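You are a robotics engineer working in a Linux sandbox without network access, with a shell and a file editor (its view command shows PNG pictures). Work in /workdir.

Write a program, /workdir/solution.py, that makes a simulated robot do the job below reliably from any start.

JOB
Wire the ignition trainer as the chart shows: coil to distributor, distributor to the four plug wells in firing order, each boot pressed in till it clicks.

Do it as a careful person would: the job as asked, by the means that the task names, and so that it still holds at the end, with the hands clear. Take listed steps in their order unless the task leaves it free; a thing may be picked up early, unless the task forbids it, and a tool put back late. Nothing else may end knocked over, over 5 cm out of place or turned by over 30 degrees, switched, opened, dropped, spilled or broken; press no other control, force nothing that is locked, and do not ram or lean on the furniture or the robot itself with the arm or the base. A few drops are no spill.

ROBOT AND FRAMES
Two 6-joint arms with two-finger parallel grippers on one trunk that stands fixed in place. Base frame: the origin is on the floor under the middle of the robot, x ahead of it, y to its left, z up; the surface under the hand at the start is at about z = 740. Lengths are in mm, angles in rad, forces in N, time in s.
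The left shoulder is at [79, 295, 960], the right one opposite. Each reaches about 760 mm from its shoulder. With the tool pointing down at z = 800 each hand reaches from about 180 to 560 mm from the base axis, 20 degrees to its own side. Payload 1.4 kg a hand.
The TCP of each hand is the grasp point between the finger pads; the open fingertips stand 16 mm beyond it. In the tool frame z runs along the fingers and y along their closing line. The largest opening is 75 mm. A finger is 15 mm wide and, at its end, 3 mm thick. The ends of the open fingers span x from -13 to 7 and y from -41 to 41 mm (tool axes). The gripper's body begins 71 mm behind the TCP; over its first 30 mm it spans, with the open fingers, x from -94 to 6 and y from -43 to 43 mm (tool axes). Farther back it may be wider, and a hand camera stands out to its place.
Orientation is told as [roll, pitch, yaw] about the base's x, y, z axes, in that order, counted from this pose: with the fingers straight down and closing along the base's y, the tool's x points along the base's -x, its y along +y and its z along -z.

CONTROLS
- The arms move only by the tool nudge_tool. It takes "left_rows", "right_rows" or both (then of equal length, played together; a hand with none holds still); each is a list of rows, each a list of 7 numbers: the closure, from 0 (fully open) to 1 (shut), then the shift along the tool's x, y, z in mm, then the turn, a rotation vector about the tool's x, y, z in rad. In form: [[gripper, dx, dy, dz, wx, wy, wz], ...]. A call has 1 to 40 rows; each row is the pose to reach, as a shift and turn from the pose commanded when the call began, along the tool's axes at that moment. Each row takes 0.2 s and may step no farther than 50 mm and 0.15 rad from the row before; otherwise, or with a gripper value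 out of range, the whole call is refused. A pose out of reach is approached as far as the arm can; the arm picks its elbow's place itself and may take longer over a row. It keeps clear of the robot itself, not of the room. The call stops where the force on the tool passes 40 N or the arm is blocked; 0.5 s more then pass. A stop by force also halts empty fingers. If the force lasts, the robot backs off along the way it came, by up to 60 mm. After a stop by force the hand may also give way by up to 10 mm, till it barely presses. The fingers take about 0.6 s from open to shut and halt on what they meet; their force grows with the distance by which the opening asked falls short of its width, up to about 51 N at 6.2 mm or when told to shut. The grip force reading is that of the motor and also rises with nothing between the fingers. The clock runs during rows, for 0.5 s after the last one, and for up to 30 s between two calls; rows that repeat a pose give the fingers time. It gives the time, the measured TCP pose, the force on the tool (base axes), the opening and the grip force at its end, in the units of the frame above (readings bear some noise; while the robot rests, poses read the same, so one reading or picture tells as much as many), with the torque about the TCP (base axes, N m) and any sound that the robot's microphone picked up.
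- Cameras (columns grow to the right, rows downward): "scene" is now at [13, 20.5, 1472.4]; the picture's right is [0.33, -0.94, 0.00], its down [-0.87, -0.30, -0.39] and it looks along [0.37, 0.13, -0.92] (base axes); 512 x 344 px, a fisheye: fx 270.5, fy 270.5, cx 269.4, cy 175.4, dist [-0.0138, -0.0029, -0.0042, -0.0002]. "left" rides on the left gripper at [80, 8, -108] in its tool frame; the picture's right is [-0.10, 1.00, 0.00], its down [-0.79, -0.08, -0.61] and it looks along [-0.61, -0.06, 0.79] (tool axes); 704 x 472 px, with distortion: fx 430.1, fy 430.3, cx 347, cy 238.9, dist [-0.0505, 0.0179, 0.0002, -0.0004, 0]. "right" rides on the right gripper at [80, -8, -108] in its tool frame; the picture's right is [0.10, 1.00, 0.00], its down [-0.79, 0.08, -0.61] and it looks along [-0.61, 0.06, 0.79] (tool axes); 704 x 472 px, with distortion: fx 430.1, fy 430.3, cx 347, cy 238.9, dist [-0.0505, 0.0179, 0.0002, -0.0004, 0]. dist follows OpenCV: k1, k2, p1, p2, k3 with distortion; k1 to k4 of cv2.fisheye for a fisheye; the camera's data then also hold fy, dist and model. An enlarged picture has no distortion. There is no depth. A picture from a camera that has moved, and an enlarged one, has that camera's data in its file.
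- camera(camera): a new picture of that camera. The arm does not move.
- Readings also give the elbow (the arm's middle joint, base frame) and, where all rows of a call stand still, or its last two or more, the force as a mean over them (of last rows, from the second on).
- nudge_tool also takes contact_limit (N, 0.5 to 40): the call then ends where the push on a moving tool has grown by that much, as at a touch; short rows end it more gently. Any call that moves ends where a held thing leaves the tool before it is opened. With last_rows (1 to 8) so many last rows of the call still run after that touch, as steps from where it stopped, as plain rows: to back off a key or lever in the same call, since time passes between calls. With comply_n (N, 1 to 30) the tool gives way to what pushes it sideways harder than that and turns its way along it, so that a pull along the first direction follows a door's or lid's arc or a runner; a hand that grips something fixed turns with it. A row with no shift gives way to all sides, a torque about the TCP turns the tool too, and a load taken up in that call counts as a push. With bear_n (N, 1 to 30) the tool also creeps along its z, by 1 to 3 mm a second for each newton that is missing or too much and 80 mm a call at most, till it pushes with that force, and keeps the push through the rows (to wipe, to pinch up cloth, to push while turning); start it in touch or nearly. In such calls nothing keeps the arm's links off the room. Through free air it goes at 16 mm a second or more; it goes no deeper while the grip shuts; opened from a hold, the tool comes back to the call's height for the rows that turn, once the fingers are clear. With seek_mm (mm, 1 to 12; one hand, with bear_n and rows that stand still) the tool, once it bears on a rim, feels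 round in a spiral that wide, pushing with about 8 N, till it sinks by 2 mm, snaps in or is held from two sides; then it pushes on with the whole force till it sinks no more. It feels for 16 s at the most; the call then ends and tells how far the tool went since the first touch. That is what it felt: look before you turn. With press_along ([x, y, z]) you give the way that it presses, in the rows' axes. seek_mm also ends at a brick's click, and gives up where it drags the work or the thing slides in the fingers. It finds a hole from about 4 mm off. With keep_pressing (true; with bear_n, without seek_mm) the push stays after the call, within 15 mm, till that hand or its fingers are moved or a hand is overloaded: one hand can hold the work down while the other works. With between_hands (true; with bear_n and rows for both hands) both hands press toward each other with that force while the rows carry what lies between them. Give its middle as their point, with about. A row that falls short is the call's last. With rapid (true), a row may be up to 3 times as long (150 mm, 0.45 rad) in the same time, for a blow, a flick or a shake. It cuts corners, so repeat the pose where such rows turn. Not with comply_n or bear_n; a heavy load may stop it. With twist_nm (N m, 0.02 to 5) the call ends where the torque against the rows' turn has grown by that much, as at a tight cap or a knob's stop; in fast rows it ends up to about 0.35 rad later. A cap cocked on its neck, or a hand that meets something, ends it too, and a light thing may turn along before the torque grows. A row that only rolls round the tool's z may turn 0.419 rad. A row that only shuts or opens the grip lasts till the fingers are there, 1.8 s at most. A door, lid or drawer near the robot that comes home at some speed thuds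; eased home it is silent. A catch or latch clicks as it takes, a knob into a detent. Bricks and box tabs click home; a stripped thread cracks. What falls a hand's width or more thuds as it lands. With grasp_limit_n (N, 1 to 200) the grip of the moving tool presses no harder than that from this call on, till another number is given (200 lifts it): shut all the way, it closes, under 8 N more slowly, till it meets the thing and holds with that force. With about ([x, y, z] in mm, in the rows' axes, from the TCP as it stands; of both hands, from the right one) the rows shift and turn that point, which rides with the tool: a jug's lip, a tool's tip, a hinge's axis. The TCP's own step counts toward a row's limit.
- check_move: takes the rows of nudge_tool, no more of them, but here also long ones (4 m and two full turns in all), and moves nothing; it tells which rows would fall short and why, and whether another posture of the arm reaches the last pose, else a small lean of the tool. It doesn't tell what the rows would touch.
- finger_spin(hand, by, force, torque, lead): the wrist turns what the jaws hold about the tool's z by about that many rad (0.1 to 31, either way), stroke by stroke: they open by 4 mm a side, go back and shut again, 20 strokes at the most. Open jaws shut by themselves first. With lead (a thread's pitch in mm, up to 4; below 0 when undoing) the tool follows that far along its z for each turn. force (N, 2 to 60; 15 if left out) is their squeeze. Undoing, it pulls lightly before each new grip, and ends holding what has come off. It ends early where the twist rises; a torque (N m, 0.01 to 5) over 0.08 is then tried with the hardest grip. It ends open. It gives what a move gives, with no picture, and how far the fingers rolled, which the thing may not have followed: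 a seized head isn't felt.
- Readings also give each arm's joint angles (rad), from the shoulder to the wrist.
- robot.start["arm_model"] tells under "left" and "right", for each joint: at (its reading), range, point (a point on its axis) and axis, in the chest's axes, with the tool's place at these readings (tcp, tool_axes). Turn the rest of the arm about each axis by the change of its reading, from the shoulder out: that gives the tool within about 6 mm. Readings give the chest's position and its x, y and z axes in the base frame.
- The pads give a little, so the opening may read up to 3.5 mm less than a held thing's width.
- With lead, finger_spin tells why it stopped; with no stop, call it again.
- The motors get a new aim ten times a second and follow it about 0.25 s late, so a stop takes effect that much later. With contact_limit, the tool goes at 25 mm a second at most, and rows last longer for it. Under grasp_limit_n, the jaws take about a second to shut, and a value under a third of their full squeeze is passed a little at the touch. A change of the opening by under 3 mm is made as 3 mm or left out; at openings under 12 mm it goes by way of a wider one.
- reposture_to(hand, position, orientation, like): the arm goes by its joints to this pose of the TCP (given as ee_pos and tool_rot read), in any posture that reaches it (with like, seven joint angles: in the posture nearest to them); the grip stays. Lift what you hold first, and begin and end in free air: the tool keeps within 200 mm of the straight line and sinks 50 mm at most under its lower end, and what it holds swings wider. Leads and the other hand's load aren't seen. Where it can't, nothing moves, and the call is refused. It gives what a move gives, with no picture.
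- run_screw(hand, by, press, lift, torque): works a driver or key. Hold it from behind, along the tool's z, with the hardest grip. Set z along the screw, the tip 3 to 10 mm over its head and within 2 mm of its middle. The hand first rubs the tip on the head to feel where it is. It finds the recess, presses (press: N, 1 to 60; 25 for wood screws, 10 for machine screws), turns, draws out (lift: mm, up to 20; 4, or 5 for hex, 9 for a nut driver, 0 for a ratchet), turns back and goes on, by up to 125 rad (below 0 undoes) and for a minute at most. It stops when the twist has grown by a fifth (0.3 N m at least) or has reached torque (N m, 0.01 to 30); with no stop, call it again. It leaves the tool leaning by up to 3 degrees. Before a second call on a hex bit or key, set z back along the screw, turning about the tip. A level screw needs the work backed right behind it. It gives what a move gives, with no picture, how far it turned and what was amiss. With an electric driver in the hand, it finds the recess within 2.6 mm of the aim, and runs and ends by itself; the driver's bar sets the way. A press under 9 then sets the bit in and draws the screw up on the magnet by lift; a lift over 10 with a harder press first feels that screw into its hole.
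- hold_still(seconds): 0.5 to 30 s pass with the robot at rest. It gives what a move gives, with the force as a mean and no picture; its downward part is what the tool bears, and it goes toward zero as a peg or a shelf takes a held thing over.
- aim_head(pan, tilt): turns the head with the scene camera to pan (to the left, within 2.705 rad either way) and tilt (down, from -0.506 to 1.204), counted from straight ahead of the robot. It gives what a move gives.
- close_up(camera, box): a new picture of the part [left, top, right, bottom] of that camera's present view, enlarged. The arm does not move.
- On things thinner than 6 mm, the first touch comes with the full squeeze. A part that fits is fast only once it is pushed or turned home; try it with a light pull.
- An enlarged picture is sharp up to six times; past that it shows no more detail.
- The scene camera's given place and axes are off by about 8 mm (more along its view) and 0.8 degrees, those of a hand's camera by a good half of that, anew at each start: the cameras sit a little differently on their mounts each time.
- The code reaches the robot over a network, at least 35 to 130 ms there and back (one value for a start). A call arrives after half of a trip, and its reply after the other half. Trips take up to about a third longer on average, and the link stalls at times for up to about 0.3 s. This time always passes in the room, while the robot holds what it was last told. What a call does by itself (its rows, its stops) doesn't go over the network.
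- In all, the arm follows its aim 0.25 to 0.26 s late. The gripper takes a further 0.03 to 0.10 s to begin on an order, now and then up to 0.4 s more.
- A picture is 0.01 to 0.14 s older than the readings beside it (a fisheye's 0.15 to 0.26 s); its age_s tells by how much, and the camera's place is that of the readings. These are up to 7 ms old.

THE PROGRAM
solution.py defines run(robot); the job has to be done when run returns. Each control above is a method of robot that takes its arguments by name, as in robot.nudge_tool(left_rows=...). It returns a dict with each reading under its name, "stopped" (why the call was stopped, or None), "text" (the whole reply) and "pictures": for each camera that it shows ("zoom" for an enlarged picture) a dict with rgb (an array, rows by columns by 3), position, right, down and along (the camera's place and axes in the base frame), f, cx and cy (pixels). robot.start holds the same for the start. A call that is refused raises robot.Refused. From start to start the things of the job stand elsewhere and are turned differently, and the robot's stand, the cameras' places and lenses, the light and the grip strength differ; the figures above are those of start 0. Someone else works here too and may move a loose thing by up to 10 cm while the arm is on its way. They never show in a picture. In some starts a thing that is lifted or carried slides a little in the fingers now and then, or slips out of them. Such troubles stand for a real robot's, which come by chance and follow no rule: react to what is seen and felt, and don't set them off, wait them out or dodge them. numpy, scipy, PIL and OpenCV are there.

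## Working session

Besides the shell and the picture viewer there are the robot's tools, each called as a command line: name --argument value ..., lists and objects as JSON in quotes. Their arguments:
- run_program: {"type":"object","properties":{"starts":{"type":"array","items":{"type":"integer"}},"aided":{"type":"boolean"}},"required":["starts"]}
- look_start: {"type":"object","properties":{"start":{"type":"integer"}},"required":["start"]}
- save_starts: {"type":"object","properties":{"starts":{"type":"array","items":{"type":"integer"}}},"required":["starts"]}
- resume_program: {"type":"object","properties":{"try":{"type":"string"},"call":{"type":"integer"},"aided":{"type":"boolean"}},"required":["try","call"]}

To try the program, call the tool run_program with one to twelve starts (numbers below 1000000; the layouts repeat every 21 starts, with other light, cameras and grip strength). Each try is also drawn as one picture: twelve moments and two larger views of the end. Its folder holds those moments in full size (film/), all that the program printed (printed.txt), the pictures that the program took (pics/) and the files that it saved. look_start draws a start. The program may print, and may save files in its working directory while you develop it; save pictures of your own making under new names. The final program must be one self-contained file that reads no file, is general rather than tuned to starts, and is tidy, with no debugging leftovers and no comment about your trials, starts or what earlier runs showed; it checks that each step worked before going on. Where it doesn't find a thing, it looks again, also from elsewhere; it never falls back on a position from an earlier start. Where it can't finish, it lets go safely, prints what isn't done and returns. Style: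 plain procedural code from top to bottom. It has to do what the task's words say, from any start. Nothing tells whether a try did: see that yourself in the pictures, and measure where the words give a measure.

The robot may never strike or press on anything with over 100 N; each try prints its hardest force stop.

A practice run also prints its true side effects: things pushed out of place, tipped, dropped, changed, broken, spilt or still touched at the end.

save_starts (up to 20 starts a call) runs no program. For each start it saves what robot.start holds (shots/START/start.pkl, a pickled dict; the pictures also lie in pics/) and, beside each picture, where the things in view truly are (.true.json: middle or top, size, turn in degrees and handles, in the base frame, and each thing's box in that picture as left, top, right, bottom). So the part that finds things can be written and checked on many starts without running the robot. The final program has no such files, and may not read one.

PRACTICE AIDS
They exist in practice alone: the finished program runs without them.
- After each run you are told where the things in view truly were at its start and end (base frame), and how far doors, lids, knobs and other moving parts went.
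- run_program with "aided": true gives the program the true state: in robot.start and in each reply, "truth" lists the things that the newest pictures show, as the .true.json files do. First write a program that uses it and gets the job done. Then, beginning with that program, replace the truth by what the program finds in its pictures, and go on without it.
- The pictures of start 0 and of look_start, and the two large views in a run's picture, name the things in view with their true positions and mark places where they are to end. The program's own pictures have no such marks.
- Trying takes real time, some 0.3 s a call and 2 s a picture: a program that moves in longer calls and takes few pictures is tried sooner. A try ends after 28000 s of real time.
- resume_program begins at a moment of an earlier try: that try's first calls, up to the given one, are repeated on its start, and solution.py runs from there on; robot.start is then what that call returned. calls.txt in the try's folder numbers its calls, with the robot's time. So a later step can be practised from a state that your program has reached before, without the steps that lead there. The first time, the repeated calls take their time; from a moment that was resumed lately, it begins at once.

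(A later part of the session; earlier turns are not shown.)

```bash
cd /workdir && sed -n 1590,2090p solution.py
```

```text
def entry_of(job, socket, near=0.0):
    """From the socket to the place from which it is come at, or to one at least so near to the robot."""
    x, y = WAYS_IN[socket][1:]
    return job.site.axes @ (min(x - near / 5, -near), y, 0)


def plug_pose(job, hand, socket, up, shift=0.0, lean=0.0):
    """The tool's pose with the held boot upright and its tip so far above the socket, after a shift.

    With a lean, the boot's back is tipped toward the hand."""
    held, way = job.arms[hand].held, way_into(job, socket)
    R = turn(lean * np.cross(way, UP)) @ holding_axes(held, -UP, way)
    return mouth_of(job, socket) + up * UP + shift - R @ held.tip, R


def ready_pose(job, hand, socket):
    """The tool's pose with the held boot upright in front of the trainer, ready for its socket."""
    if hand == "left" and socket == LEADS[PASSED_ON][1]:
        R = holding_axes(job.arms[hand].held, -UP, heading(-1.1))
        return to_world(job.site, (-140, -100, 835)) - R @ job.arms[hand].held.tip, R
    return plug_pose(job, hand, socket, 55, entry_of(job, socket, 110))


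def carry(job, poses):
    """Take the hands, with a lead, to these poses together."""
    if not follow(job, {hand: [reach(job, hand, *pose)[0]] for hand, pose in poses.items()}, 20, ease=4):
        raise Trouble("the arms were stopped while carrying a lead")


def sight(job, hand, doubt=0.0):
    """Measure the hand against the trainer, and the held boot in the hand while the socket cannot hide its tip.

    With a doubt (mm) about the hand's place, both are measured afresh. Tells whether the socket was made out."""
    arm, mouth, afresh = job.arms[hand], mouth_of(job, job.arms[hand].socket), doubt > 0
    arm.cov[10:13, 10:13] += doubt ** 2 * np.eye(3)
    pictures = held_pictures(job, hand, afresh)
    if afresh or held_boot(job, hand).tip[2] > mouth[2] + 2.5:
        measure_held(job, hand, pictures, afresh)
    pictures = [without_boot(job, hand, picture) for picture in pictures]
    edges_for = partial(trainer_outline, job.site, seated=job.seated, target=arm.socket)
    cam, errors, cov, fit = learn_from(hand, pictures, edges_for, arm.errors, arm.cov, 4 if afresh else 1)
    if fit > 0.4:
        if afresh:
            arm.errors, arm.cov = errors, cov
        place, axes = mount(hand, arm.errors)
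        tip = cam["position"] + axes @ (arm.held.tip - place) @ camera_axes(cam)
        arm.errors[10:13] += tip - held_boot(job, hand).tip
    edges = edges_for(cam["position"])
    own = support([(placed(pictures[-1], cam["position"], camera_axes(cam)), edges[size(edges[:, 0] - mouth) < 22])], 2)
    return fit > 0.4 and own > 0.45


def tip_slopes(job, hand):
    """How the held boot's tip moves with each joint."""
    p, R, points, axes = chain(hand, posture(job, hand))
    return np.cross(axes, p + R @ job.arms[hand].held.tip - points)


def turn_joints(job, hand, turns, spot):
    """Turn some joints by a little, while the aims of the others stay as they are.

    As long as the held boot's tip is clear above the spot, their slack is followed."""
    arm, before = job.arms[hand], readings(job, hand)
    count = int(np.abs(turns).max() / 0.012) + 1
    rows = before + arm.slack[:, 0] + np.minimum(np.arange(1, count + 4) / count, 1)[:, None] * turns
    rows[:-1] += arm.slack[:, 1] * np.sign(turns)
    rows = np.where(np.abs(turns) < 0.0016, arm.aim, rows)
    if send(job, {hand: rows}) and held_boot(job, hand).tip[2] > spot[2] + 0.7:
        learn_slack(arm, before, rows, readings(job, hand))


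def turns_to(job, hand, goal):
    """The turns of the shoulder and the wrist that bring the held boot's tip to a goal nearby."""
    turns, joints = np.zeros(6), [1, 3, 4]
    turns[joints] = np.linalg.solve(tip_slopes(job, hand)[joints].T, goal - held_boot(job, hand).tip)
    return turns


def move_tip(job, hand, spot, up):
    """With the shoulder alone, bring the held boot's tip to a height over the spot."""
    rise = spot[2] + up - held_boot(job, hand).tip[2]
    turn_joints(job, hand, np.eye(6)[1] * rise / tip_slopes(job, hand)[1, 2], spot)


def aim_tip(job, hand, spot):
    """Turn the wrist till the shoulder alone can lower the tip onto the spot. Tells by how much it was off."""
    misses = []
    for _ in range(5):
        turns = turns_to(job, hand, spot) * (0, 0, 0, 1, 1, 0)
        shift = turns @ tip_slopes(job, hand)
        misses.append(size(shift))
        if held_boot(job, hand).tip[2] + min(shift[2], 0) < spot[2] + 2:
            move_tip(job, hand, spot, 5 - min(shift[2], 0))
        elif misses[-1] > 0.7:
            turn_joints(job, hand, turns, spot)
        else:
            break
    return misses[0]


def find_bore(job, hand, spot):
    """Lower the held boot's tip at the spot, step by step where cords drag on the hand. Tells if it sank in."""
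    aim_tip(job, hand, spot)
    for _ in range(2):
        sight(job, hand)
        if aim_tip(job, hand, spot) < 1.5:
            break
    move_tip(job, hand, spot, -7)
    pushes = 1
    for _ in range(28):
        sight(job, hand)
        miss = held_boot(job, hand).tip - spot
        if miss[2] < -0.6:
            return size(miss[:2]) < 6
        pushes = pushes + 1 if size(miss[:2]) < 1.1 + 0.15 * miss[2] else 0
        if pushes > 2 and miss[2] < 0.7:
            break
        down = 0.5 if not pushes else 5 if miss[2] > 0.7 else 5 * pushes
        turn_joints(job, hand, turns_to(job, hand, spot + (miss[2] - down) * UP), spot)
    return False


def wind_up(job, hand, socket, up, force, shift=0.0, lean=0.0):
    """Aim the upright boot at a height over its socket's mouth, and for a moment wind the joints
    up so that they push it straight down with this force (or pull it, below zero)."""
    arm = job.arms[hand]
    q = reach(job, hand, *plug_pose(job, hand, socket, up, shift, lean))[0]
    rest = q - misreading(hand, q - misreading(hand, q, arm.errors), arm.errors) + arm.slack[:, 0]
    wound = rest - force * tip_slopes(job, hand)[:, 2] / 1000 / JOINT_STIFFNESS
    rise = np.linspace(arm.aim, wound, 2 + int(abs(force) / 1.5))[1:]
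    fall = np.linspace(wound, rest, 3 + int(rows_between(hand, wound, rest, 32)))
    send(job, {hand: np.vstack([rise, wound, fall])})


def press_home(job, hand, socket, shift):
    """Press the boot whose tip is in the bore till it clicks: harder, and then tipped a little, if it sticks."""
    job.heard.discard("snap")
    for force, lean in ((20, 0), (26, 0), (26, 0.07), (26, -0.07)):
        wind_up(job, hand, socket, -BOOTS[job.arms[hand].held.kind][0], force, shift, lean)
        if "snap" in job.heard:
            return True
        miss = held_boot(job, hand).tip - mouth_of(job, socket)
        if size(miss[:2]) > 10 or force > 20 and miss[2] > -4:
            break
        if miss[2] < -4:
            shift = miss * (1, 1, 0)
    return False


def pull_out(job, hand, socket):
    """Draw the held boot out of its socket."""
    for force in (4, 10, 16, 22, 28):
        wind_up(job, hand, socket, 8, -force)
        if held_boot(job, hand).tip[2] > mouth_of(job, socket)[2]:
            job.seated.discard(socket)
            job.heard.discard("pop")
            return
    raise Trouble(f"the boot does not come out of {socket}")


def plug(job, hand, socket):
    """Find the socket's bore with the held boot's tip, and press the boot in till it clicks."""
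    mouth, way = mouth_of(job, socket), way_into(job, socket)
    bias = LOOKS_FARTHER[job.arms[hand].held.kind]
    carry(job, {hand: plug_pose(job, hand, socket, 28, entry_of(job, socket))})
    job.arms[hand].socket = socket
    glide(job, hand, *plug_pose(job, hand, socket, 26))
    if settle(job, hand, *plug_pose(job, hand, socket, 20), 5, 3) > 10:
        raise Trouble(f"the {hand} hand is held back from {socket}")
    sight(job, hand, 4)
    for misses, beyond in enumerate(bias + np.array([0, 0, -1.2, 1.2, -2.4, 2.4])):
        for up, doubt in ((9, 1.5 + misses), (13, 4)):
            glide(job, hand, *plug_pose(job, hand, socket, up, (2 + bias) * way), 10)
            made_out = sight(job, hand, doubt)
            if made_out:
                break
        settle(job, hand, *plug_pose(job, hand, socket, 6, (1.5 + beyond) * way), 2, 2)
        if not find_bore(job, hand, mouth + beyond * way):
            move_tip(job, hand, mouth, 7)
        elif press_home(job, hand, socket, beyond * way):
            job.seated.add(socket)
            return
        else:
            pull_out(job, hand, socket)
    job.arms[hand].failures += 1
    raise Trouble(f"a boot does not go into {socket}")


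def check_sockets(job):
    """Look whether the boots still stand in their sockets. A pop that was heard counts till all were seen."""
    for hand in SIDE:
        if not job.arms[hand].held:
            park(job, hand)
    eye = scene_picture(job)["position"]
    balls = np.vstack([arm_balls(job, hand, posture(job, hand))[0] for hand in SIDE])
    mouths = {socket: mouth_of(job, socket) for socket in sorted(job.seated)}
    in_view = {socket: mouth for socket, mouth in mouths.items()
               if size(np.cross(balls - mouth, unit(eye - mouth))).min() > 60}
    if len(in_view) == len(mouths):
        job.heard.discard("pop")
    for socket, mouth in in_view.items():
        cam, side = scene_picture(job, mouth), unit(np.cross(UP, mouth - eye))
        body = np.array([[mouth + up * UP + aside * side for up in range(2, 23, 4)] for aside in range(-6, 7, 3)])
        r, g, b = np.moveaxis(sample(cam["tones"], project(cam, body)), -1, 0)
        rubber = (np.abs(r - g) < 0.3) & (np.max([r, g, b], 0) < np.percentile(cam["tones"].max(2), 65) - 0.35)
        if np.mean(rubber | (r - g > 1) | (b - r > 0.5)) < 0.45:
            print(f"The boot has come out of {socket}.")
            job.seated.discard(socket)


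def withdraw(job, hand):
    """Take the hand back from the socket at which it is, the way that it came."""
    arm = job.arms[hand]
    socket, arm.socket = arm.socket, None
    if socket and arm.held:
        glide(job, hand, *plug_pose(job, hand, socket, 28))
        glide(job, hand, *plug_pose(job, hand, socket, 28, entry_of(job, socket)))
    elif socket:
        (p, R), entry = tool_pose(job, hand), entry_of(job, socket, 30)
        for share in (0.33, 0.66, 1):
            glide(job, hand, p + share * entry, R, free=False)
    arm.errors, arm.cov = (part.copy() for part in arm.calibration)


# ---------------------------------------------------------------- the job

def sockets_of(lead):
    return dict(zip(SIDE, LEADS[lead][1:]))


def leads_left(job):
    return [lead for lead in LEADS if not job.seated.issuperset(LEADS[lead][1:])]


def clutter(view, boot):
    """How much lies over a boot or where the fingers come down beside it, from 0 to about 1."""
    def share(names, alongs, asides):
        along, aside = np.array(list(itertools.product(alongs, asides)), float).T[:, :, None]
        pixels = project(view, grip + along * boot.axis + aside * unit(np.cross(UP, boot.axis)))
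        return np.max([sample(view[name], pixels[None]) for name in names], 0).mean()

    grip = boot.tip - GRIP_BACK[boot.kind] * boot.axis
    return (2 * share(("red", "blue", "rubber"), np.arange(-16, 13, 2), (-20, -17, -14, 14, 17, 20))
            + 2 * share(("red", "blue"), np.arange(-10, 26, 2), (-6, 0, 6)))


def pick_up(job, lead, view, boots, to_wire):
    """Take from the table the end of the lead that is surest and lies freest, to wire it or to move it.

    Where no grip will do for wiring, it is taken so that it can be laid down for a better one.
    Gives the hand and the boot."""
    options, fit_slants = [], (GRIP_SLANT, GRIP_SLANT + 0.1, GRIP_SLANT - 0.07)
    for boot, hand, slants in itertools.product([boot for boot in boots if boot.odds[lead] > 0.15],
                                                [hand for hand in SIDE if not job.arms[hand].held],
                                                (fit_slants, (np.pi / 2,), (-np.pi / 2, -1.3, -1.1))):
        cost, *grip = plan_grip(job, hand, boot, -UP, slants)
        if np.isfinite(cost):
            sound = (to_wire and owner_of(lead, boot, hand) == hand and slants is fit_slants
                     and (lead, hand) != (PASSED_ON, "left"))
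            if not sound:
                cost += 7 + (slants[0] < 0) + plan_laying(job, hand, in_fingers(boot, *grip_pose(boot, *grip)), lead)[0]
            if lead in job.lying and len(job.lying[lead].dips):
                cost -= size(boot.tip - job.lying[lead].dips).min() / 60
            # A grip on the table is the truer one, and the towers leave less room than the wells.
            cost += (6 * clutter(view, boot) - 10 * np.log(boot.odds[lead]) - 4 * np.log(boot.merit) + (hand == "right")
                     + 3 * sum(size(place - boot.tip) < 12 for place in job.tried))
            options.append((cost, hand, boot, grip, sound))
    if not options:
        look_anew(job)
        raise Trouble(f"no end of {lead} was found within reach")
    _, hand, boot, grip, sound = min(options, key=lambda option: option[0])
    vars(job.arms[hand]).update(lead=lead, odds=boot.odds[lead], sound=sound)
    job.tried.append(boot.tip)
    take_lying(job, hand, boot, *grip)
    job.lying.pop(lead, None)
    return hand, boot


def take_first_end(job, lead):
    """Pick the lead up, unless another, which lies on it or near its sockets, has to be laid aside first.

    Of two leads that are twisted together, each hand takes one, at opposite ends."""
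    view, boots = survey(job)
    mouths = np.array([mouth_of(job, socket) for socket in LEADS[lead][1:]])
    blocking = [other for other, way in job.lying.items()
                if np.any((way.places[:, 2] > 770) & (size(way.places - mouths[:, None]) < 90))]
    top, *twisted = uppermost(job.lying, (blocking + [lead])[0]) if job.laid < MOST_LAID else [lead]
    hand, first = pick_up(job, top, view, boots, top == lead)
    for other in twisted:
        ends = [boot for boot in boots if boot.odds[other] * first.odds[top] > 0.8 and size(boot.tip - first.tip) > 300]
        try:
            if ends:
                pick_up(job, other, view, ends, other == lead)
        except Trouble:
            job.laid += 1
            let_go(job, hand)
            raise


def lay_aside(job, hand):
    """Lay down the lead in this hand; if the other hand holds a second one, first draw the two apart."""
    job.laid += 1
    if job.arms[OTHER[hand]].held:
        for each in (OTHER[hand], hand):
            hoist(job, each, [(job.site.origin[0] - 170, SIDE[each] * y, 880) for y in (400, 340, 280)], SIDE[each])
    else:
        park(job, OTHER[hand])
    lay_down(job, hand)


def take_other_end(job, lead, holder):
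    """Hold the lead up by one end, and take the end that hangs down with the free hand."""
    hand, place = OTHER[holder], np.array([0.5 * job.site.origin[0] + 85, 0, 870])
    set_fingers(job, hand, 65)
    park(job, hand)
    axis = hoist(job, holder, [place], SIDE[holder])
    if not well_held(job, holder):
        job.arms[holder].sound = False
        raise Trouble(f"the {holder} hand holds its boot badly")
    kind, colour = boot_for(sockets_of(lead)[hand])
    # How low the end hangs tells the leads apart; that of a lead which is known may hang higher, as a bent cord's does.
    highest = 130 if job.arms[holder].odds > 0.9 else 50
    for wait, aside, distance, spread in ((5, 0, 260, 80), (3, 35, 300, 130), (3, -35, 300, 130)):
        look_at(job, hand, place + 25 * axis + aside * X, SIDE[holder] * 1.65, distance)
        job.reply = ask(job, job.robot.hold_still, seconds=wait)
        boot = spot_boot(job, hand, new_boot(kind, colour, place + BOOTS[kind][2] * axis, axis), spread)
        if boot and -50 < boot.back[2] - place[2] < highest:
            break
    else:
        alike = [other for other in leads_left(job) if boot_for(LEADS[other][1])[1] == colour]
        job.arms[holder].lead, job.arms[holder].sound = max(alike, key=LEADS.get), False
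        raise Trouble(f"no boot hangs where the free end of {lead} should")
    vars(job.arms[hand]).update(lead=lead, odds=1.0, sound=True)
    take_hanging(job, hand, boot, 0.1 * (lead == PASSED_ON), lead == PASSED_ON)
    if lead != PASSED_ON and not well_held(job, hand):
        let_go(job, hand)
        raise Trouble(f"the {hand} hand has taken its boot badly")


def pass_on(job):
    """Let the right hand take the boot that the left one holds by its cord."""
    set_fingers(job, "right", 45)
    carry(job, {"left": ready_pose(job, "left", LEADS[PASSED_ON][1])})
    take_hanging(job, "right", held_boot(job, "left"), 0.04)
    if opening_of(job, "right") > 11.8 or not well_held(job, "right"):
        let_go(job, "right")
        raise Trouble("the right hand has taken the boot badly from the left one")
    # The left fingertips may lie between the roots of the right fingers, so they draw back before they open.
    p, R = tool_pose(job, "left")
    glide(job, "left", p - 22 * across(R[:, 2], UP) - 5 * UP, R, 10, free=False)
    let_go(job, "left")
    park(job, "left")


def wire(job, sockets):
    """Bring the held ends before their sockets, plug in the first of them and let go of it."""
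    poses = {hand: ready_pose(job, hand, socket) for hand, socket in sockets.items()}
    carry(job, poses)
    hand, socket = next(iter(sockets.items()))
    if job.arms[hand].failures > 1 or not well_held(job, hand):
        carry(job, {holder: (p - 40 * X - 50 * UP, R) for holder, (p, R) in poses.items()})
        let_go(job, hand)
        raise Trouble(f"the {hand} hand has to take its boot anew")
    plug(job, hand, socket)
    job.laid = 0
    let_go(job, hand, 40, 23)
    withdraw(job, hand)


def unplug(job, lead, socket):
    """Take a seated boot out again, to lift the lead whose other end has been lost."""
    hand = "left" if socket == LEADS[lead][1] and lead != PASSED_ON else "right"
    (kind, colour), way = boot_for(socket), way_into(job, socket)
    boot = new_boot(kind, colour, mouth_of(job, socket) - BOOTS[kind][0] * UP, -UP)
    p, R = grip_pose(boot, way, HANGING_SLANT)
    check_sockets(job)
    if socket not in job.seated:
        return
    set_fingers(job, hand, 26)
    before = p - 40 * R[:, 2] + np.linspace(1, 0, 5)[:, None] * entry_of(job, socket, 30)
    travel(job, hand, before[np.minimum(reach(job, hand, before, R[None])[1], 0.08).argmax()], R)
    job.arms[hand].socket = socket
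    glide(job, hand, p - 40 * R[:, 2], R)
    close_on(job, hand, boot, way, HANGING_SLANT)
    vars(job.arms[hand]).update(lead=lead, odds=1.0, sound=socket == sockets_of(lead)[hand])
    try:
        pull_out(job, hand, socket)
    except Trouble:
        let_go(job, hand, 40, 23)
        raise


def advance(job):
    """Take the next step, by what the hands hold and what is plugged in."""
    holders = [hand for hand in SIDE if job.arms[hand].held]
    lead = ([job.arms[hand].lead for hand in holders if job.arms[hand].sound] + leads_left(job))[0]
    sockets = sockets_of(lead)
    empty = [socket for socket in (sockets["right"], sockets["left"]) if socket not in job.seated]
    aside = [hand for hand in holders if not job.arms[hand].sound]
    if not holders and len(empty) == 2:
        take_first_end(job, lead)
    elif not holders:
        unplug(job, lead, *job.seated.intersection(sockets.values()))
    elif aside:
        lay_aside(job, max(aside, key=lambda hand: job.arms[hand].lead != lead))
    elif len(holders) < len(empty):
        take_other_end(job, lead, holders[0])
    elif len(holders) == 2 and len(empty) == 2:
        wire(job, dict(zip(("right", "left"), empty)))
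    elif lead == PASSED_ON and "left" in holders:
        pass_on(job)
    else:
        wire(job, {holders[0]: empty[0]})


def prepare(job):
    """Find the trainer, and calibrate the arms on it."""
    for hand in SIDE:
        park(job, hand)
    look_anew(job)
    for hand in SIDE:
        if not job.arms[hand].calibration:
            calibrate(job, hand)
            park(job, hand)


def free_fingers(job, hand):
    """Open a hand that has lost its boot and draw it back, since it may have shut on the cord."""
    arm = job.arms[hand]
    if arm.closure == 1 and not arm.held:
        let_go(job, hand, 40, 23 if arm.socket else 40)


def next_step(job):
    """Prepare if need be and go on with the wiring; after the last boot, look at them all."""
    if not all(arm.calibration for arm in job.arms.values()):
        prepare(job)
    for hand in SIDE:
        free_fingers(job, hand)
        withdraw(job, hand)
    if "pop" in job.heard:
        check_sockets(job)
    advance(job)
    if not leads_left(job):
        clear_hands(job)
        check_sockets(job)


def attempt(job, step, *arguments):
    """Take a step and tell whether it has worked. A fit to a picture that degenerates raises a ValueError.

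    If the robot's body was in the way, the next attempt gives it a wider berth."""
    job.cramped = False
    try:
        step(job, *arguments)
    except (Trouble, ValueError, job.robot.Refused) as trouble:
        print(f"Setback: {trouble}.")
        job.berth = job.berth + 7 if job.cramped else 0.0
        return False
    job.berth = 0.0
    return True


def put_down(job, hand):
    """Bring what the hand holds to the table, unless the other hand holds it too."""
    arm, other = job.arms[hand], job.arms[OTHER[hand]]
    withdraw(job, hand)
    if job.seated.intersection(LEADS[arm.lead][1:]):
        p, R = tool_pose(job, hand)
        travel(job, hand, np.array([job.site.origin[0] - 170, p[1], TABLE + 70]), R)
    elif not (other.held and other.lead == arm.lead):
        lay_down(job, hand)


def clear_hands(job):
    """Empty the hands, the lower one first, and take them out of the way."""
    for hand in sorted(SIDE, key=lambda hand: tool_pose(job, hand)[0][2]):
        for step in (put_down, let_go):
            if job.arms[hand].held:
                attempt(job, step, hand)
        attempt(job, free_fingers, hand)
        if job.arms[hand].socket:
            attempt(job, withdraw, hand)
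        attempt(job, park, hand)


def run(robot):
    job, effort = new_job(robot), dict.fromkeys(LEADS, 0)
    while leads_left(job) and max(effort.values()) < PATIENCE:
        lead = leads_left(job)[0]
        effort[lead] += 1 if attempt(job, next_step) else 5
    clear_hands(job)
    print(f"Not done: {', '.join(leads_left(job))}." if leads_left(job) else "All five leads are plugged in.")
```

run_program --starts '[2000,2001,2002,2003,2004,2005,2006,2007,2008,2009,2010,2011]'

```text
start 2000: the program ran to its end; ended at 1166 s after 613 calls; force stops 1, the hardest at 40 N; side effects: none; picture: runs/075_start2000/film.png
truly, at the start (base frame, mm): blue coil lead middle [345.0, 169.0, 745.0]; short boot middle [311.0, 312.0, 749.0], turned 13.0 degrees; short boot middle [381.0, 26.0, 749.0], turned -166.0 degrees; shortest red lead middle [384.0, -209.0, 745.0]; short boot middle [394.0, -42.0, 749.0], turned 1.0 degrees; long boot middle [375.0, -387.0, 749.0], turned -2.0 degrees; short red lead middle [361.0, -73.0, 748.0]; short boot middle [380.0, 138.0, 749.0], turned 174.0 degrees; long boot middle [367.0, -295.0, 749.0], turned 3.0 degrees; long red lead middle [313.0, -45.0, 744.0]; short boot middle [318.0, 228.0, 749.0], turned 0.0 degrees; long boot middle [313.0, -328.0, 749.0], turned 180.0 degrees; longest red lead middle [283.0, 81.0, 744.0]; short boot middle [303.0, 403.0, 749.0], turned 170.0 degrees; long boot middle [262.0, -251.0, 749.0], turned -3.0 degrees
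truly, at the end (base frame, mm): blue coil lead middle [506.0, 179.0, 934.0]; short boot middle [495.0, 227.0, 851.0], turned -41.0 degrees; short boot middle [496.0, 123.0, 857.0], turned -154.0 degrees; shortest red lead middle [498.0, 54.0, 922.0]; short boot middle [470.0, 99.0, 843.0], turned -25.0 degrees; long boot middle [495.0, -3.0, 812.0], turned -100.0 degrees; short red lead middle [500.0, 0.0, 939.0]; short boot middle [520.0, 98.0, 843.0], turned 16.0 degrees; long boot middle [495.0, -91.0, 812.0], turned -152.0 degrees; long red lead middle [489.0, -19.0, 953.0]; short boot middle [470.0, 148.0, 843.0], turned -28.0 degrees; long boot middle [495.0, -179.0, 812.0], turned 119.0 degrees; longest red lead middle [486.0, -53.0, 962.0]; long boot middle [495.0, -267.0, 812.0], turned -151.0 degrees; thermostat carton middle [325.0, 635.0, 754.0], turned -84.0 degrees; brown kit box left front ear middle [295.0, 799.0, 741.0], turned to -0.0 degrees (shut 90.0, open 0.0)
truly, parts that move: brown kit box left front ear turns from 90 (shut) to 0 (open) degrees: -0 at the start, -0 to -0 on the way, -0 at the end
Setback: a boot has slipped out of the right hand.
All five leads are plugged in.

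start 2001: the program ran to its end; ended at 1022 s after 553 calls; force stops 1, the hardest at 40 N; side effects: none; picture: runs/075_start2001/film.png
truly, at the start (base frame, mm): blue coil lead middle [354.0, 230.0, 745.0]; short boot middle [324.0, 374.0, 749.0], turned 8.0 degrees; short boot middle [400.0, 90.0, 749.0], turned -156.0 degrees; shortest red lead middle [337.0, -164.0, 751.0]; short boot middle [377.0, -1.0, 749.0], turned 169.0 degrees; long boot middle [298.0, -338.0, 749.0], turned -14.0 degrees; short red lead middle [442.0, 38.0, 782.0]; short boot middle [400.0, 244.0, 749.0], turned -171.0 degrees; long boot middle [491.0, -177.0, 805.0], turned 9.0 degrees; long red lead middle [349.0, -67.0, 748.0]; short boot middle [318.0, 205.0, 749.0], turned -171.0 degrees; long boot middle [381.0, -348.0, 749.0], turned 4.0 degrees; longest red lead middle [276.0, 58.0, 744.0]; short boot middle [261.0, 380.0, 749.0], turned 5.0 degrees; long boot middle [291.0, -275.0, 749.0], turned -178.0 degrees
truly, at the end (base frame, mm): blue coil lead middle [506.0, 225.0, 934.0]; short boot middle [496.0, 277.0, 851.0], turned -24.0 degrees; short boot middle [495.0, 173.0, 857.0], turned -175.0 degrees; shortest red lead middle [488.0, 95.0, 923.0]; short boot middle [470.0, 149.0, 843.0], turned 157.0 degrees; long boot middle [495.0, 47.0, 812.0], turned 7.0 degrees; short red lead middle [490.0, 47.0, 938.0]; short boot middle [520.0, 148.0, 843.0], turned -149.0 degrees; long boot middle [495.0, -41.0, 812.0], turned 23.0 degrees; long red lead middle [489.0, 30.0, 954.0]; short boot middle [470.0, 198.0, 843.0], turned -46.0 degrees; long boot middle [495.0, -129.0, 812.0], turned 142.0 degrees; longest red lead middle [484.0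, -5.0, 959.0]; long boot middle [495.0, -217.0, 812.0], turned 104.0 degrees; thermostat carton middle [325.0, 685.0, 754.0], turned -84.0 degrees; oil seal carton middle [425.0, 682.0, 749.0], turned -95.0 degrees
All five leads are plugged in.

start 2002: the program ran to its end; ended at 1032 s after 555 calls; force stops 1, the hardest at 40 N; side effects: none; picture: runs/075_start2002/film.png
truly, at the start (base frame, mm): blue coil lead middle [377.0, 31.0, 745.0]; short boot middle [377.0, 179.0, 749.0], turned 1.0 degrees; short boot middle [378.0, -116.0, 749.0], turned 180.0 degrees; shortest red lead middle [407.0, -361.0, 745.0]; short boot middle [389.0, -194.0, 749.0], turned 10.0 degrees; long boot middle [425.0, -538.0, 749.0], turned -174.0 degrees; short red lead middle [356.0, -83.0, 747.0]; short boot middle [347.0, 128.0, 749.0], turned -3.0 degrees; long boot middle [414.0, -296.0, 754.0], turned -26.0 degrees; long red lead middle [301.0, -123.0, 747.0]; short boot middle [310.0, 149.0, 749.0], turned 176.0 degrees; long boot middle [332.0, -401.0, 749.0], turned 12.0 degrees; longest red lead middle [292.0, -161.0, 746.0]; short boot middle [274.0, 160.0, 749.0], turned -179.0 degrees; long boot middle [342.0, -489.0, 749.0], turned 14.0 degrees
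truly, at the end (base frame, mm): blue coil lead middle [506.0, 76.0, 934.0]; short boot middle [495.0, 127.0, 851.0], turned -27.0 degrees; short boot middle [496.0, 23.0, 857.0], turned -169.0 degrees; shortest red lead middle [491.0, -48.0, 924.0]; short boot middle [470.0, -1.0, 843.0], turned -21.0 degrees; long boot middle [495.0, -103.0, 812.0], turned -115.0 degrees; short red lead middle [494.0, -102.0, 937.0]; short boot middle [520.0, -2.0, 843.0], turned 9.0 degrees; long boot middle [495.0, -191.0, 812.0], turned -138.0 degrees; long red lead middle [489.0, -119.0, 954.0]; short boot middle [470.0, 48.0, 843.0], turned -48.0 degrees; long boot middle [495.0, -279.0, 812.0], turned 145.0 degrees; longest red lead middle [487.0, -155.0, 959.0]; long boot middle [495.0, -367.0, 812.0], turned 88.0 degrees; thermostat carton middle [325.0, 535.0, 754.0], turned -84.0 degrees; brown kit box left front ear middle [295.0, 699.0, 741.0], turned to -0.0 degrees (shut 90.0, open 0.0)
truly, parts that move: brown kit box left front ear turns from 90 (shut) to 0 (open) degrees: -0 at the start, -0 to -0 on the way, -0 at the end
All five leads are plugged in.

start 2003: the program ran to its end; ended at 996 s after 563 calls; force stops 2, the hardest at 40 N; side effects: none; picture: runs/075_start2003/film.png
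truly, at the start (base frame, mm): blue coil lead middle [427.0, 233.0, 745.0]; short boot middle [415.0, 380.0, 749.0], turned 6.0 degrees; short boot middle [439.0, 86.0, 749.0], turned -176.0 degrees; shortest red lead middle [397.0, -237.0, 745.0]; short boot middle [442.0, -76.0, 749.0], turned -15.0 degrees; long boot middle [358.0, -411.0, 749.0], turned 169.0 degrees; short red lead middle [430.0, -98.0, 751.0]; short boot middle [393.0, 111.0, 749.0], turned -170.0 degrees; long boot middle [475.0, -316.0, 759.0], turned 20.0 degrees; long red lead middle [358.0, -20.0, 744.0]; short boot middle [358.0, 253.0, 749.0], turned 2.0 degrees; long boot middle [358.0, -303.0, 749.0], turned 180.0 degrees; longest red lead middle [311.0, 57.0, 744.0]; short boot middle [313.0, 379.0, 749.0], turned 100.0 degrees; long boot middle [310.0, -276.0, 749.0], turned 0.0 degrees
truly, at the end (base frame, mm): blue coil lead middle [554.0, 177.0, 934.0]; short boot middle [545.0, 228.0, 851.0], turned -33.0 degrees; short boot middle [546.0, 123.0, 857.0], turned -152.0 degrees; shortest red lead middle [545.0, 52.0, 923.0]; short boot middle [520.0, 99.0, 843.0], turned -13.0 degrees; long boot middle [545.0, -3.0, 812.0], turned -123.0 degrees; short red lead middle [544.0, 0.0, 937.0]; short boot middle [570.0, 98.0, 843.0], turned 12.0 degrees; long boot middle [545.0, -91.0, 812.0], turned -145.0 degrees; long red lead middle [539.0, -20.0, 954.0]; short boot middle [520.0, 148.0, 843.0], turned -25.0 degrees; long boot middle [545.0, -178.0, 812.0], turned 134.0 degrees; longest red lead middle [532.0, -53.0, 958.0]; long boot middle [545.0, -266.0, 812.0], turned 97.0 degrees; thermostat carton middle [375.0, 635.0, 754.0], turned -84.0 degrees; brown kit box left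 front ear middle [345.0, 799.0, 741.0], turned to -0.0 degrees (shut 90.0, open 0.0)
truly, parts that move: brown kit box left side turns from 90 (shut) to 0 (open) degrees: 0 at the start, 0 to 0 on the way, 0 at the end; brown kit box left front ear turns from 90 (shut) to 0 (open) degrees: -0 at the start, -0 to -0 on the way, -0 at the end
Setback: the right hand holds its boot badly.
All five leads are plugged in.

start 2004: the program ran to its end; ended at 908 s after 508 calls; force stops 0; side effects: none; picture: runs/075_start2004/film.png
truly, at the start (base frame, mm): blue coil lead middle [378.0, 212.0, 745.0]; short boot middle [374.0, 360.0, 749.0], turned 2.0 degrees; short boot middle [381.0, 65.0, 749.0], turned -179.0 degrees; shortest red lead middle [408.0, -257.0, 745.0]; short boot middle [382.0, -92.0, 749.0], turned 10.0 degrees; long boot middle [435.0, -433.0, 749.0], turned -171.0 degrees; short red lead middle [349.0, -87.0, 745.0]; short boot middle [354.0, 125.0, 749.0], turned 6.0 degrees; long boot middle [343.0, -310.0, 749.0], turned 3.0 degrees; long red lead middle [311.0, 53.0, 744.0]; short boot middle [309.0, 326.0, 749.0], turned 2.0 degrees; long boot middle [312.0, -230.0, 749.0], turned -180.0 degrees; longest red lead middle [259.0, 19.0, 744.0]; short boot middle [266.0, 341.0, 749.0], turned 99.0 degrees; long boot middle [251.0, -314.0, 749.0], turned -2.0 degrees
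truly, at the end (base frame, mm): blue coil lead middle [505.0, 177.0, 934.0]; short boot middle [496.0, 123.0, 857.0], turned 18.0 degrees; short boot middle [495.0, 228.0, 851.0], turned 155.0 degrees; shortest red lead middle [498.0, 53.0, 922.0]; short boot middle [470.0, 99.0, 843.0], turned -22.0 degrees; long boot middle [495.0, -3.0, 812.0], turned -112.0 degrees; short red lead middle [498.0, 1.0, 938.0]; short boot middle [520.0, 98.0, 843.0], turned 15.0 degrees; long boot middle [495.0, -91.0, 812.0], turned -147.0 degrees; long red lead middle [487.0, -21.0, 954.0]; short boot middle [470.0, 148.0, 843.0], turned -34.0 degrees; long boot middle [495.0, -179.0, 812.0], turned 126.0 degrees; longest red lead middle [482.0, -55.0, 958.0]; long boot middle [495.0, -267.0, 812.0], turned 93.0 degrees; thermostat carton middle [325.0, 635.0, 754.0], turned -84.0 degrees; oil seal carton middle [425.0, 632.0, 749.0], turned -95.0 degrees
truly, parts that move: brown kit box left side turns from 90 (shut) to 0 (open) degrees: 0 at the start, 0 to 0 on the way, 0 at the end
All five leads are plugged in.

start 2005: the program ran to its end; ended at 704 s after 526 calls; force stops 0; side effects: ig four a on the floor; ig four b on the floor; picture: runs/075_start2005/film.png
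truly, at the start (base frame, mm): blue coil lead middle [399.0, 235.0, 745.0]; short boot middle [402.0, 382.0, 749.0], turned 0.0 degrees; short boot middle [397.0, 87.0, 749.0], turned 179.0 degrees; shortest red lead middle [390.0, -176.0, 745.0]; short boot middle [384.0, -9.0, 749.0], turned 4.0 degrees; long boot middle [398.0, -354.0, 749.0], turned -178.0 degrees; short red lead middle [354.0, 22.0, 745.0]; short boot middle [350.0, 234.0, 749.0], turned 7.0 degrees; long boot middle [357.0, -201.0, 749.0], turned 154.0 degrees; long red lead middle [304.0, 16.0, 744.0]; short boot middle [296.0, 288.0, 749.0], turned 3.0 degrees; long boot middle [312.0, -267.0, 749.0], turned -179.0 degrees; longest red lead middle [253.0, 62.0, 744.0]; short boot middle [260.0, 384.0, 749.0], turned 99.0 degrees; long boot middle [246.0, -271.0, 749.0], turned -1.0 degrees
truly, at the end (base frame, mm): blue coil lead middle [498.0, 228.0, 935.0]; short boot middle [494.0, 277.0, 851.0], turned -27.0 degrees; short boot middle [495.0, 173.0, 857.0], turned -156.0 degrees; shortest red lead middle [487.0, 96.0, 924.0]; short boot middle [470.0, 148.0, 843.0], turned -4.0 degrees; long boot middle [495.0, 47.0, 812.0], turned -127.0 degrees; short red lead middle [354.0, 22.0, 745.0]; short boot middle [350.0, 234.0, 749.0], turned 13.0 degrees; long boot middle [357.0, -201.0, 749.0], turned 180.0 degrees; long red lead middle [488.0, 31.0, 953.0]; short boot middle [470.0, 198.0, 843.0], turned -35.0 degrees; long boot middle [495.0, -128.0, 812.0], turned 121.0 degrees; longest red lead middle [261.0, 169.0, 4.0]; short boot middle [116.0, 318.0, 9.0], turned 25.0 degrees; thermostat carton middle [325.0, 685.0, 754.0], turned -84.0 degrees; oil seal carton middle [425.0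, 682.0, 749.0], turned -95.0 degrees
truly, parts that move: brown kit box left front ear turns from 90 (shut) to 0 (open) degrees: -0 at the start, -0 to -0 on the way, -0 at the end
Setback: the left hand holds its boot badly.
Setback: no end of lead 4 was found within reach.
Setback: no end of lead 4 was found within reach.
Setback: no end of lead 4 was found within reach.
Setback: no end of lead 4 was found within reach.
Setback: no end of lead 4 was found within reach.
Setback: no end of lead 4 was found within reach.
Setback: no end of lead 4 was found within reach.
Setback: no end of lead 4 was found within reach.
Setback: no end of lead 4 was found within reach.
Setback: no end of lead 4 was found within reach.
Setback: no end of lead 4 was found within reach.
Setback: no end of lead 4 was found within reach.
Setback: no end of lead 4 was found within reach.
Setback: no end of lead 4 was found within reach.
Setback: no end of lead 4 was found within reach.
Setback: no end of lead 4 was found within reach.
Setback: no end of lead 4 was found within reach.
Setback: no end of lead 4 was found within reach.
Setback: no end of lead 4 was found within reach.
Not done: lead 4, lead 2.

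start 2006: the program ran to its end; ended at 944 s after 546 calls; force stops 0; side effects: none; picture: runs/075_start2006/film.png
truly, at the start (base frame, mm): blue coil lead middle [374.0, 151.0, 745.0]; short boot middle [376.0, 299.0, 749.0], turned 0.0 degrees; short boot middle [372.0, 4.0, 749.0], turned 179.0 degrees; shortest red lead middle [362.0, -229.0, 745.0]; short boot middle [369.0, -62.0, 749.0], turned -1.0 degrees; long boot middle [356.0, -407.0, 749.0], turned 178.0 degrees; short red lead middle [340.0, -79.0, 745.0]; short boot middle [334.0, 133.0, 749.0], turned 9.0 degrees; long boot middle [345.0, -302.0, 749.0], turned 7.0 degrees; long red lead middle [311.0, 26.0, 744.0]; short boot middle [323.0, 298.0, 749.0], turned -1.0 degrees; long boot middle [299.0, -257.0, 749.0], turned 177.0 degrees; longest red lead middle [244.0, -29.0, 744.0]; short boot middle [244.0, 293.0, 749.0], turned 100.0 degrees; long boot middle [245.0, -362.0, 749.0], turned 0.0 degrees
truly, at the end (base frame, mm): blue coil lead middle [506.0, 125.0, 934.0]; short boot middle [496.0, 177.0, 851.0], turned -38.0 degrees; short boot middle [496.0, 73.0, 857.0], turned -158.0 degrees; shortest red lead middle [500.0, 5.0, 921.0]; short boot middle [470.0, 49.0, 843.0], turned -1.0 degrees; long boot middle [496.0, -53.0, 812.0], turned -127.0 degrees; short red lead middle [500.0, -49.0, 938.0]; short boot middle [520.0, 48.0, 843.0], turned 17.0 degrees; long boot middle [495.0, -141.0, 812.0], turned -148.0 degrees; long red lead middle [486.0, -69.0, 953.0]; short boot middle [470.0, 98.0, 843.0], turned -34.0 degrees; long boot middle [495.0, -229.0, 812.0], turned 122.0 degrees; longest red lead middle [485.0, -106.0, 960.0]; long boot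 middle [495.0, -317.0, 812.0], turned 103.0 degrees; thermostat carton middle [325.0, 585.0, 754.0], turned -84.0 degrees; brown kit box left front ear middle [295.0, 749.0, 741.0], turned to -0.0 degrees (shut 90.0, open 0.0)
truly, parts that move: brown kit box left front ear turns from 90 (shut) to 0 (open) degrees: -0 at the start, -0 to -0 on the way, -0 at the end
All five leads are plugged in.

start 2007: the program ran to its end; ended at 1015 s after 565 calls; force stops 0; side effects: none; picture: runs/075_start2007/film.png
truly, at the start (base frame, mm): blue coil lead middle [437.0, 251.0, 745.0]; short boot middle [438.0, 399.0, 749.0], turned 0.0 degrees; short boot middle [435.0, 104.0, 749.0], turned 179.0 degrees; shortest red lead middle [416.0, -133.0, 745.0]; short boot middle [458.0, 29.0, 749.0], turned -15.0 degrees; long boot middle [389.0, -309.0, 749.0], turned 174.0 degrees; short red lead middle [413.0, 29.0, 748.0]; short boot middle [376.0, 239.0, 749.0], turned 6.0 degrees; long boot middle [452.0, -190.0, 749.0], turned -170.0 degrees; long red lead middle [362.0, 36.0, 744.0]; short boot middle [365.0, 309.0, 749.0], turned 1.0 degrees; long boot middle [359.0, -247.0, 749.0], turned 179.0 degrees; longest red lead middle [312.0, 59.0, 744.0]; short boot middle [319.0, 381.0, 749.0], turned 99.0 degrees; long boot middle [305.0, -274.0, 749.0], turned -1.0 degrees
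truly, at the end (base frame, mm): blue coil lead middle [555.0, 226.0, 934.0]; short boot middle [545.0, 173.0, 857.0], turned 40.0 degrees; short boot middle [545.0, 277.0, 851.0], turned 128.0 degrees; shortest red lead middle [542.0, 103.0, 923.0]; short boot middle [520.0, 149.0, 843.0], turned -1.0 degrees; long boot middle [545.0, 47.0, 812.0], turned -131.0 degrees; short red lead middle [547.0, 48.0, 937.0]; short boot middle [570.0, 148.0, 843.0], turned 27.0 degrees; long boot middle [545.0, -41.0, 812.0], turned -151.0 degrees; long red lead middle [541.0, 29.0, 953.0]; short boot middle [520.0, 198.0, 843.0], turned -32.0 degrees; long boot middle [545.0, -129.0, 812.0], turned 126.0 degrees; longest red lead middle [531.0, -4.0, 958.0]; long boot middle [545.0, -217.0, 812.0], turned 89.0 degrees; thermostat carton middle [375.0, 685.0, 754.0], turned -84.0 degrees; oil seal carton middle [475.0, 682.0, 749.0], turned -95.0 degrees
All five leads are plugged in.

start 2008: the program ran to its end; ended at 931 s after 554 calls; force stops 0; side effects: none; picture: runs/075_start2008/film.png
truly, at the start (base frame, mm): blue coil lead middle [401.0, 202.0, 745.0]; short boot middle [412.0, 349.0, 749.0], turned -4.0 degrees; short boot middle [389.0, 55.0, 749.0], turned 175.0 degrees; shortest red lead middle [368.0, -246.0, 745.0]; short boot middle [380.0, -79.0, 749.0], turned -2.0 degrees; long boot middle [354.0, -423.0, 749.0], turned -6.0 degrees; short red lead middle [348.0, -79.0, 745.0]; short boot middle [353.0, 133.0, 749.0], turned 171.0 degrees; long boot middle [324.0, -301.0, 749.0], turned -8.0 degrees; long red lead middle [316.0, -11.0, 744.0]; short boot middle [336.0, 261.0, 749.0], turned -2.0 degrees; long boot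 middle [295.0, -293.0, 749.0], turned 175.0 degrees; longest red lead middle [266.0, -46.0, 744.0]; short boot middle [250.0, 276.0, 749.0], turned 83.0 degrees; long boot middle [283.0, -379.0, 749.0], turned 3.0 degrees; wiring chart middle [701.0, -130.0, 873.0], turned -94.0 degrees
truly, at the end (base frame, mm): blue coil lead middle [506.0, 126.0, 934.0]; short boot middle [496.0, 73.0, 857.0], turned 31.0 degrees; short boot middle [495.0, 177.0, 851.0], turned 126.0 degrees; shortest red lead middle [498.0, 4.0, 922.0]; short boot middle [470.0, 49.0, 843.0], turned -7.0 degrees; long boot middle [495.0, -53.0, 812.0], turned -127.0 degrees; short red lead middle [498.0, -49.0, 938.0]; short boot middle [520.0, 48.0, 843.0], turned 19.0 degrees; long boot middle [495.0, -141.0, 812.0], turned -151.0 degrees; long red lead middle [489.0, -70.0, 953.0]; short boot middle [470.0, 98.0, 843.0], turned -36.0 degrees; long boot middle [495.0, -229.0, 812.0], turned 130.0 degrees; longest red lead middle [483.0, -104.0, 958.0]; long boot middle [495.0, -317.0, 812.0], turned 81.0 degrees; thermostat carton middle [325.0, 585.0, 754.0], turned -84.0 degrees; brown kit box left front ear middle [295.0, 749.0, 741.0], turned to -0.0 degrees (shut 90.0, open 0.0)
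truly, parts that move: brown kit box left front ear turns from 90 (shut) to 0 (open) degrees: -0 at the start, -0 to -0 on the way, -0 at the end
All five leads are plugged in.

start 2009: the program ran to its end; ended at 976 s after 542 calls; force stops 0; side effects: none; picture: runs/075_start2009/film.png
truly, at the start (base frame, mm): blue coil lead middle [442.0, 176.0, 745.0]; short boot middle [462.0, 322.0, 749.0], turned -7.0 degrees; short boot middle [422.0, 30.0, 749.0], turned 172.0 degrees; shortest red lead middle [405.0, -302.0, 747.0]; short boot middle [416.0, -135.0, 749.0], turned -5.0 degrees; long boot middle [385.0, -480.0, 749.0], turned 176.0 degrees; short red lead middle [360.0, -109.0, 750.0]; short boot middle [388.0, 99.0, 749.0], turned -2.0 degrees; long boot middle [274.0, -311.0, 749.0], turned 152.0 degrees; long red lead middle [365.0, 35.0, 744.0]; short boot middle [372.0, 308.0, 749.0], turned 0.0 degrees; long boot middle [358.0, -248.0, 749.0], turned 178.0 degrees; longest red lead middle [321.0, -118.0, 744.0]; short boot middle [300.0, 203.0, 749.0], turned 173.0 degrees; long boot middle [343.0, -451.0, 749.0], turned 4.0 degrees
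truly, at the end (base frame, mm): blue coil lead middle [555.0, 126.0, 934.0]; short boot middle [545.0, 73.0, 857.0], turned 45.0 degrees; short boot middle [545.0, 177.0, 851.0], turned 126.0 degrees; shortest red lead middle [550.0, 3.0, 920.0]; short boot middle [520.0, 49.0, 843.0], turned 68.0 degrees; long boot middle [545.0, -53.0, 812.0], turned 157.0 degrees; short red lead middle [551.0, -50.0, 939.0]; short boot middle [570.0, 48.0, 843.0], turned 17.0 degrees; long boot middle [545.0, -141.0, 812.0], turned -144.0 degrees; long red lead middle [538.0, -69.0, 953.0]; short boot middle [520.0, 98.0, 843.0], turned -35.0 degrees; long boot middle [545.0, -228.0, 812.0], turned 119.0 degrees; longest red lead middle [534.0, -102.0, 961.0]; long boot middle [545.0, -316.0, 812.0], turned -149.0 degrees; thermostat carton middle [375.0, 585.0, 754.0], turned -84.0 degrees; brown kit box left front ear middle [345.0, 749.0, 741.0], turned to -0.0 degrees (shut 90.0, open 0.0)
truly, parts that move: brown kit box left side turns from 90 (shut) to 0 (open) degrees: 0 at the start, 0 to 0 on the way, 0 at the end; brown kit box left front ear turns from 90 (shut) to 0 (open) degrees: -0 at the start, -0 to -0 on the way, -0 at the end
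All five leads are plugged in.

start 2010: the program ran to its end; ended at 1216 s after 697 calls; force stops 1, the hardest at 40 N; side effects: none; picture: runs/075_start2010/film.png
truly, at the start (base frame, mm): blue coil lead middle [382.0, 250.0, 745.0]; short boot middle [370.0, 397.0, 749.0], turned 6.0 degrees; short boot middle [394.0, 103.0, 749.0], turned -176.0 degrees; shortest red lead middle [373.0, -185.0, 745.0]; short boot middle [385.0, -18.0, 749.0], turned -1.0 degrees; long boot middle [362.0, -363.0, 749.0], turned 176.0 degrees; short red lead middle [352.0, 106.0, 745.0]; short boot middle [354.0, 318.0, 749.0], turned -3.0 degrees; long boot middle [364.0, -116.0, 749.0], turned -175.0 degrees; long red lead middle [329.0, 1.0, 744.0]; short boot middle [321.0, 274.0, 749.0], turned 2.0 degrees; long boot middle [340.0, -281.0, 749.0], turned -179.0 degrees; longest red lead middle [276.0, -29.0, 744.0]; short boot middle [268.0, 293.0, 749.0], turned 102.0 degrees; long boot middle [284.0, -362.0, 749.0], turned 1.0 degrees
truly, at the end (base frame, mm): blue coil lead middle [505.0, 226.0, 934.0]; short boot middle [495.0, 277.0, 851.0], turned -28.0 degrees; short boot middle [496.0, 173.0, 857.0], turned -167.0 degrees; shortest red lead middle [494.0, 103.0, 923.0]; short boot middle [470.0, 149.0, 843.0], turned 0.0 degrees; long boot middle [495.0, 47.0, 812.0], turned -130.0 degrees; short red lead middle [497.0, 48.0, 938.0]; short boot middle [520.0, 148.0, 843.0], turned 10.0 degrees; long boot middle [495.0, -41.0, 812.0], turned -145.0 degrees; long red lead middle [493.0, 29.0, 953.0]; short boot middle [470.0, 198.0, 843.0], turned -32.0 degrees; long boot middle [495.0, -129.0, 812.0], turned 119.0 degrees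; longest red lead middle [481.0, -4.0, 958.0]; long boot middle [495.0, -217.0, 812.0], turned 97.0 degrees; thermostat carton middle [325.0, 685.0, 754.0], turned -84.0 degrees; oil seal carton middle [425.0, 682.0, 749.0], turned -95.0 degrees
Setback: the right hand has to take its boot anew.
Setback: the right hand has taken its boot badly.
All five leads are plugged in.

start 2011: the program ran to its end; ended at 890 s after 512 calls; force stops 0; side effects: none; picture: runs/075_start2011/film.png
truly, at the start (base frame, mm): blue coil lead middle [322.0, 243.0, 745.0]; short boot middle [312.0, 390.0, 749.0], turned 4.0 degrees; short boot middle [332.0, 96.0, 749.0], turned -176.0 degrees; shortest red lead middle [323.0, -194.0, 745.0]; short boot middle [330.0, -27.0, 749.0], turned -1.0 degrees; long boot middle [317.0, -372.0, 749.0], turned 178.0 degrees; short red lead middle [306.0, -3.0, 745.0]; short boot middle [308.0, 210.0, 749.0], turned 7.0 degrees; long boot middle [304.0, -226.0, 749.0], turned 4.0 degrees; long red lead middle [250.0, -95.0, 744.0]; short boot middle [246.0, 177.0, 749.0], turned 3.0 degrees; long boot middle [254.0, -378.0, 749.0], turned -180.0 degrees; longest red lead middle [204.0, -35.0, 744.0]; short boot middle [199.0, 288.0, 749.0], turned 101.0 degrees; long boot middle [208.0, -368.0, 749.0], turned 1.0 degrees
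truly, at the end (base frame, mm): blue coil lead middle [455.0, 179.0, 934.0]; short boot middle [445.0, 227.0, 851.0], turned -37.0 degrees; short boot middle [446.0, 123.0, 857.0], turned -152.0 degrees; shortest red lead middle [448.0, 55.0, 922.0]; short boot middle [420.0, 99.0, 843.0], turned -6.0 degrees; long boot middle [445.0, -3.0, 812.0], turned -125.0 degrees; short red lead middle [449.0, 1.0, 939.0]; short boot middle [470.0, 98.0, 843.0], turned 14.0 degrees; long boot middle [445.0, -91.0, 812.0], turned -147.0 degrees; long red lead middle [439.0, -19.0, 954.0]; short boot middle [420.0, 148.0, 843.0], turned -41.0 degrees; long boot middle [445.0, -179.0, 812.0], turned 138.0 degrees; longest red lead middle [436.0, -53.0, 962.0]; long boot middle [445.0, -267.0, 812.0], turned -168.0 degrees; thermostat carton middle [275.0, 635.0, 754.0], turned -84.0 degrees; oil seal carton middle [375.0, 632.0, 749.0], turned -95.0 degrees
truly, parts that move: brown kit box left front ear turns from 90 (shut) to 0 (open) degrees: -0 at the start, -0 to -0 on the way, -0 at the end
All five leads are plugged in.
```

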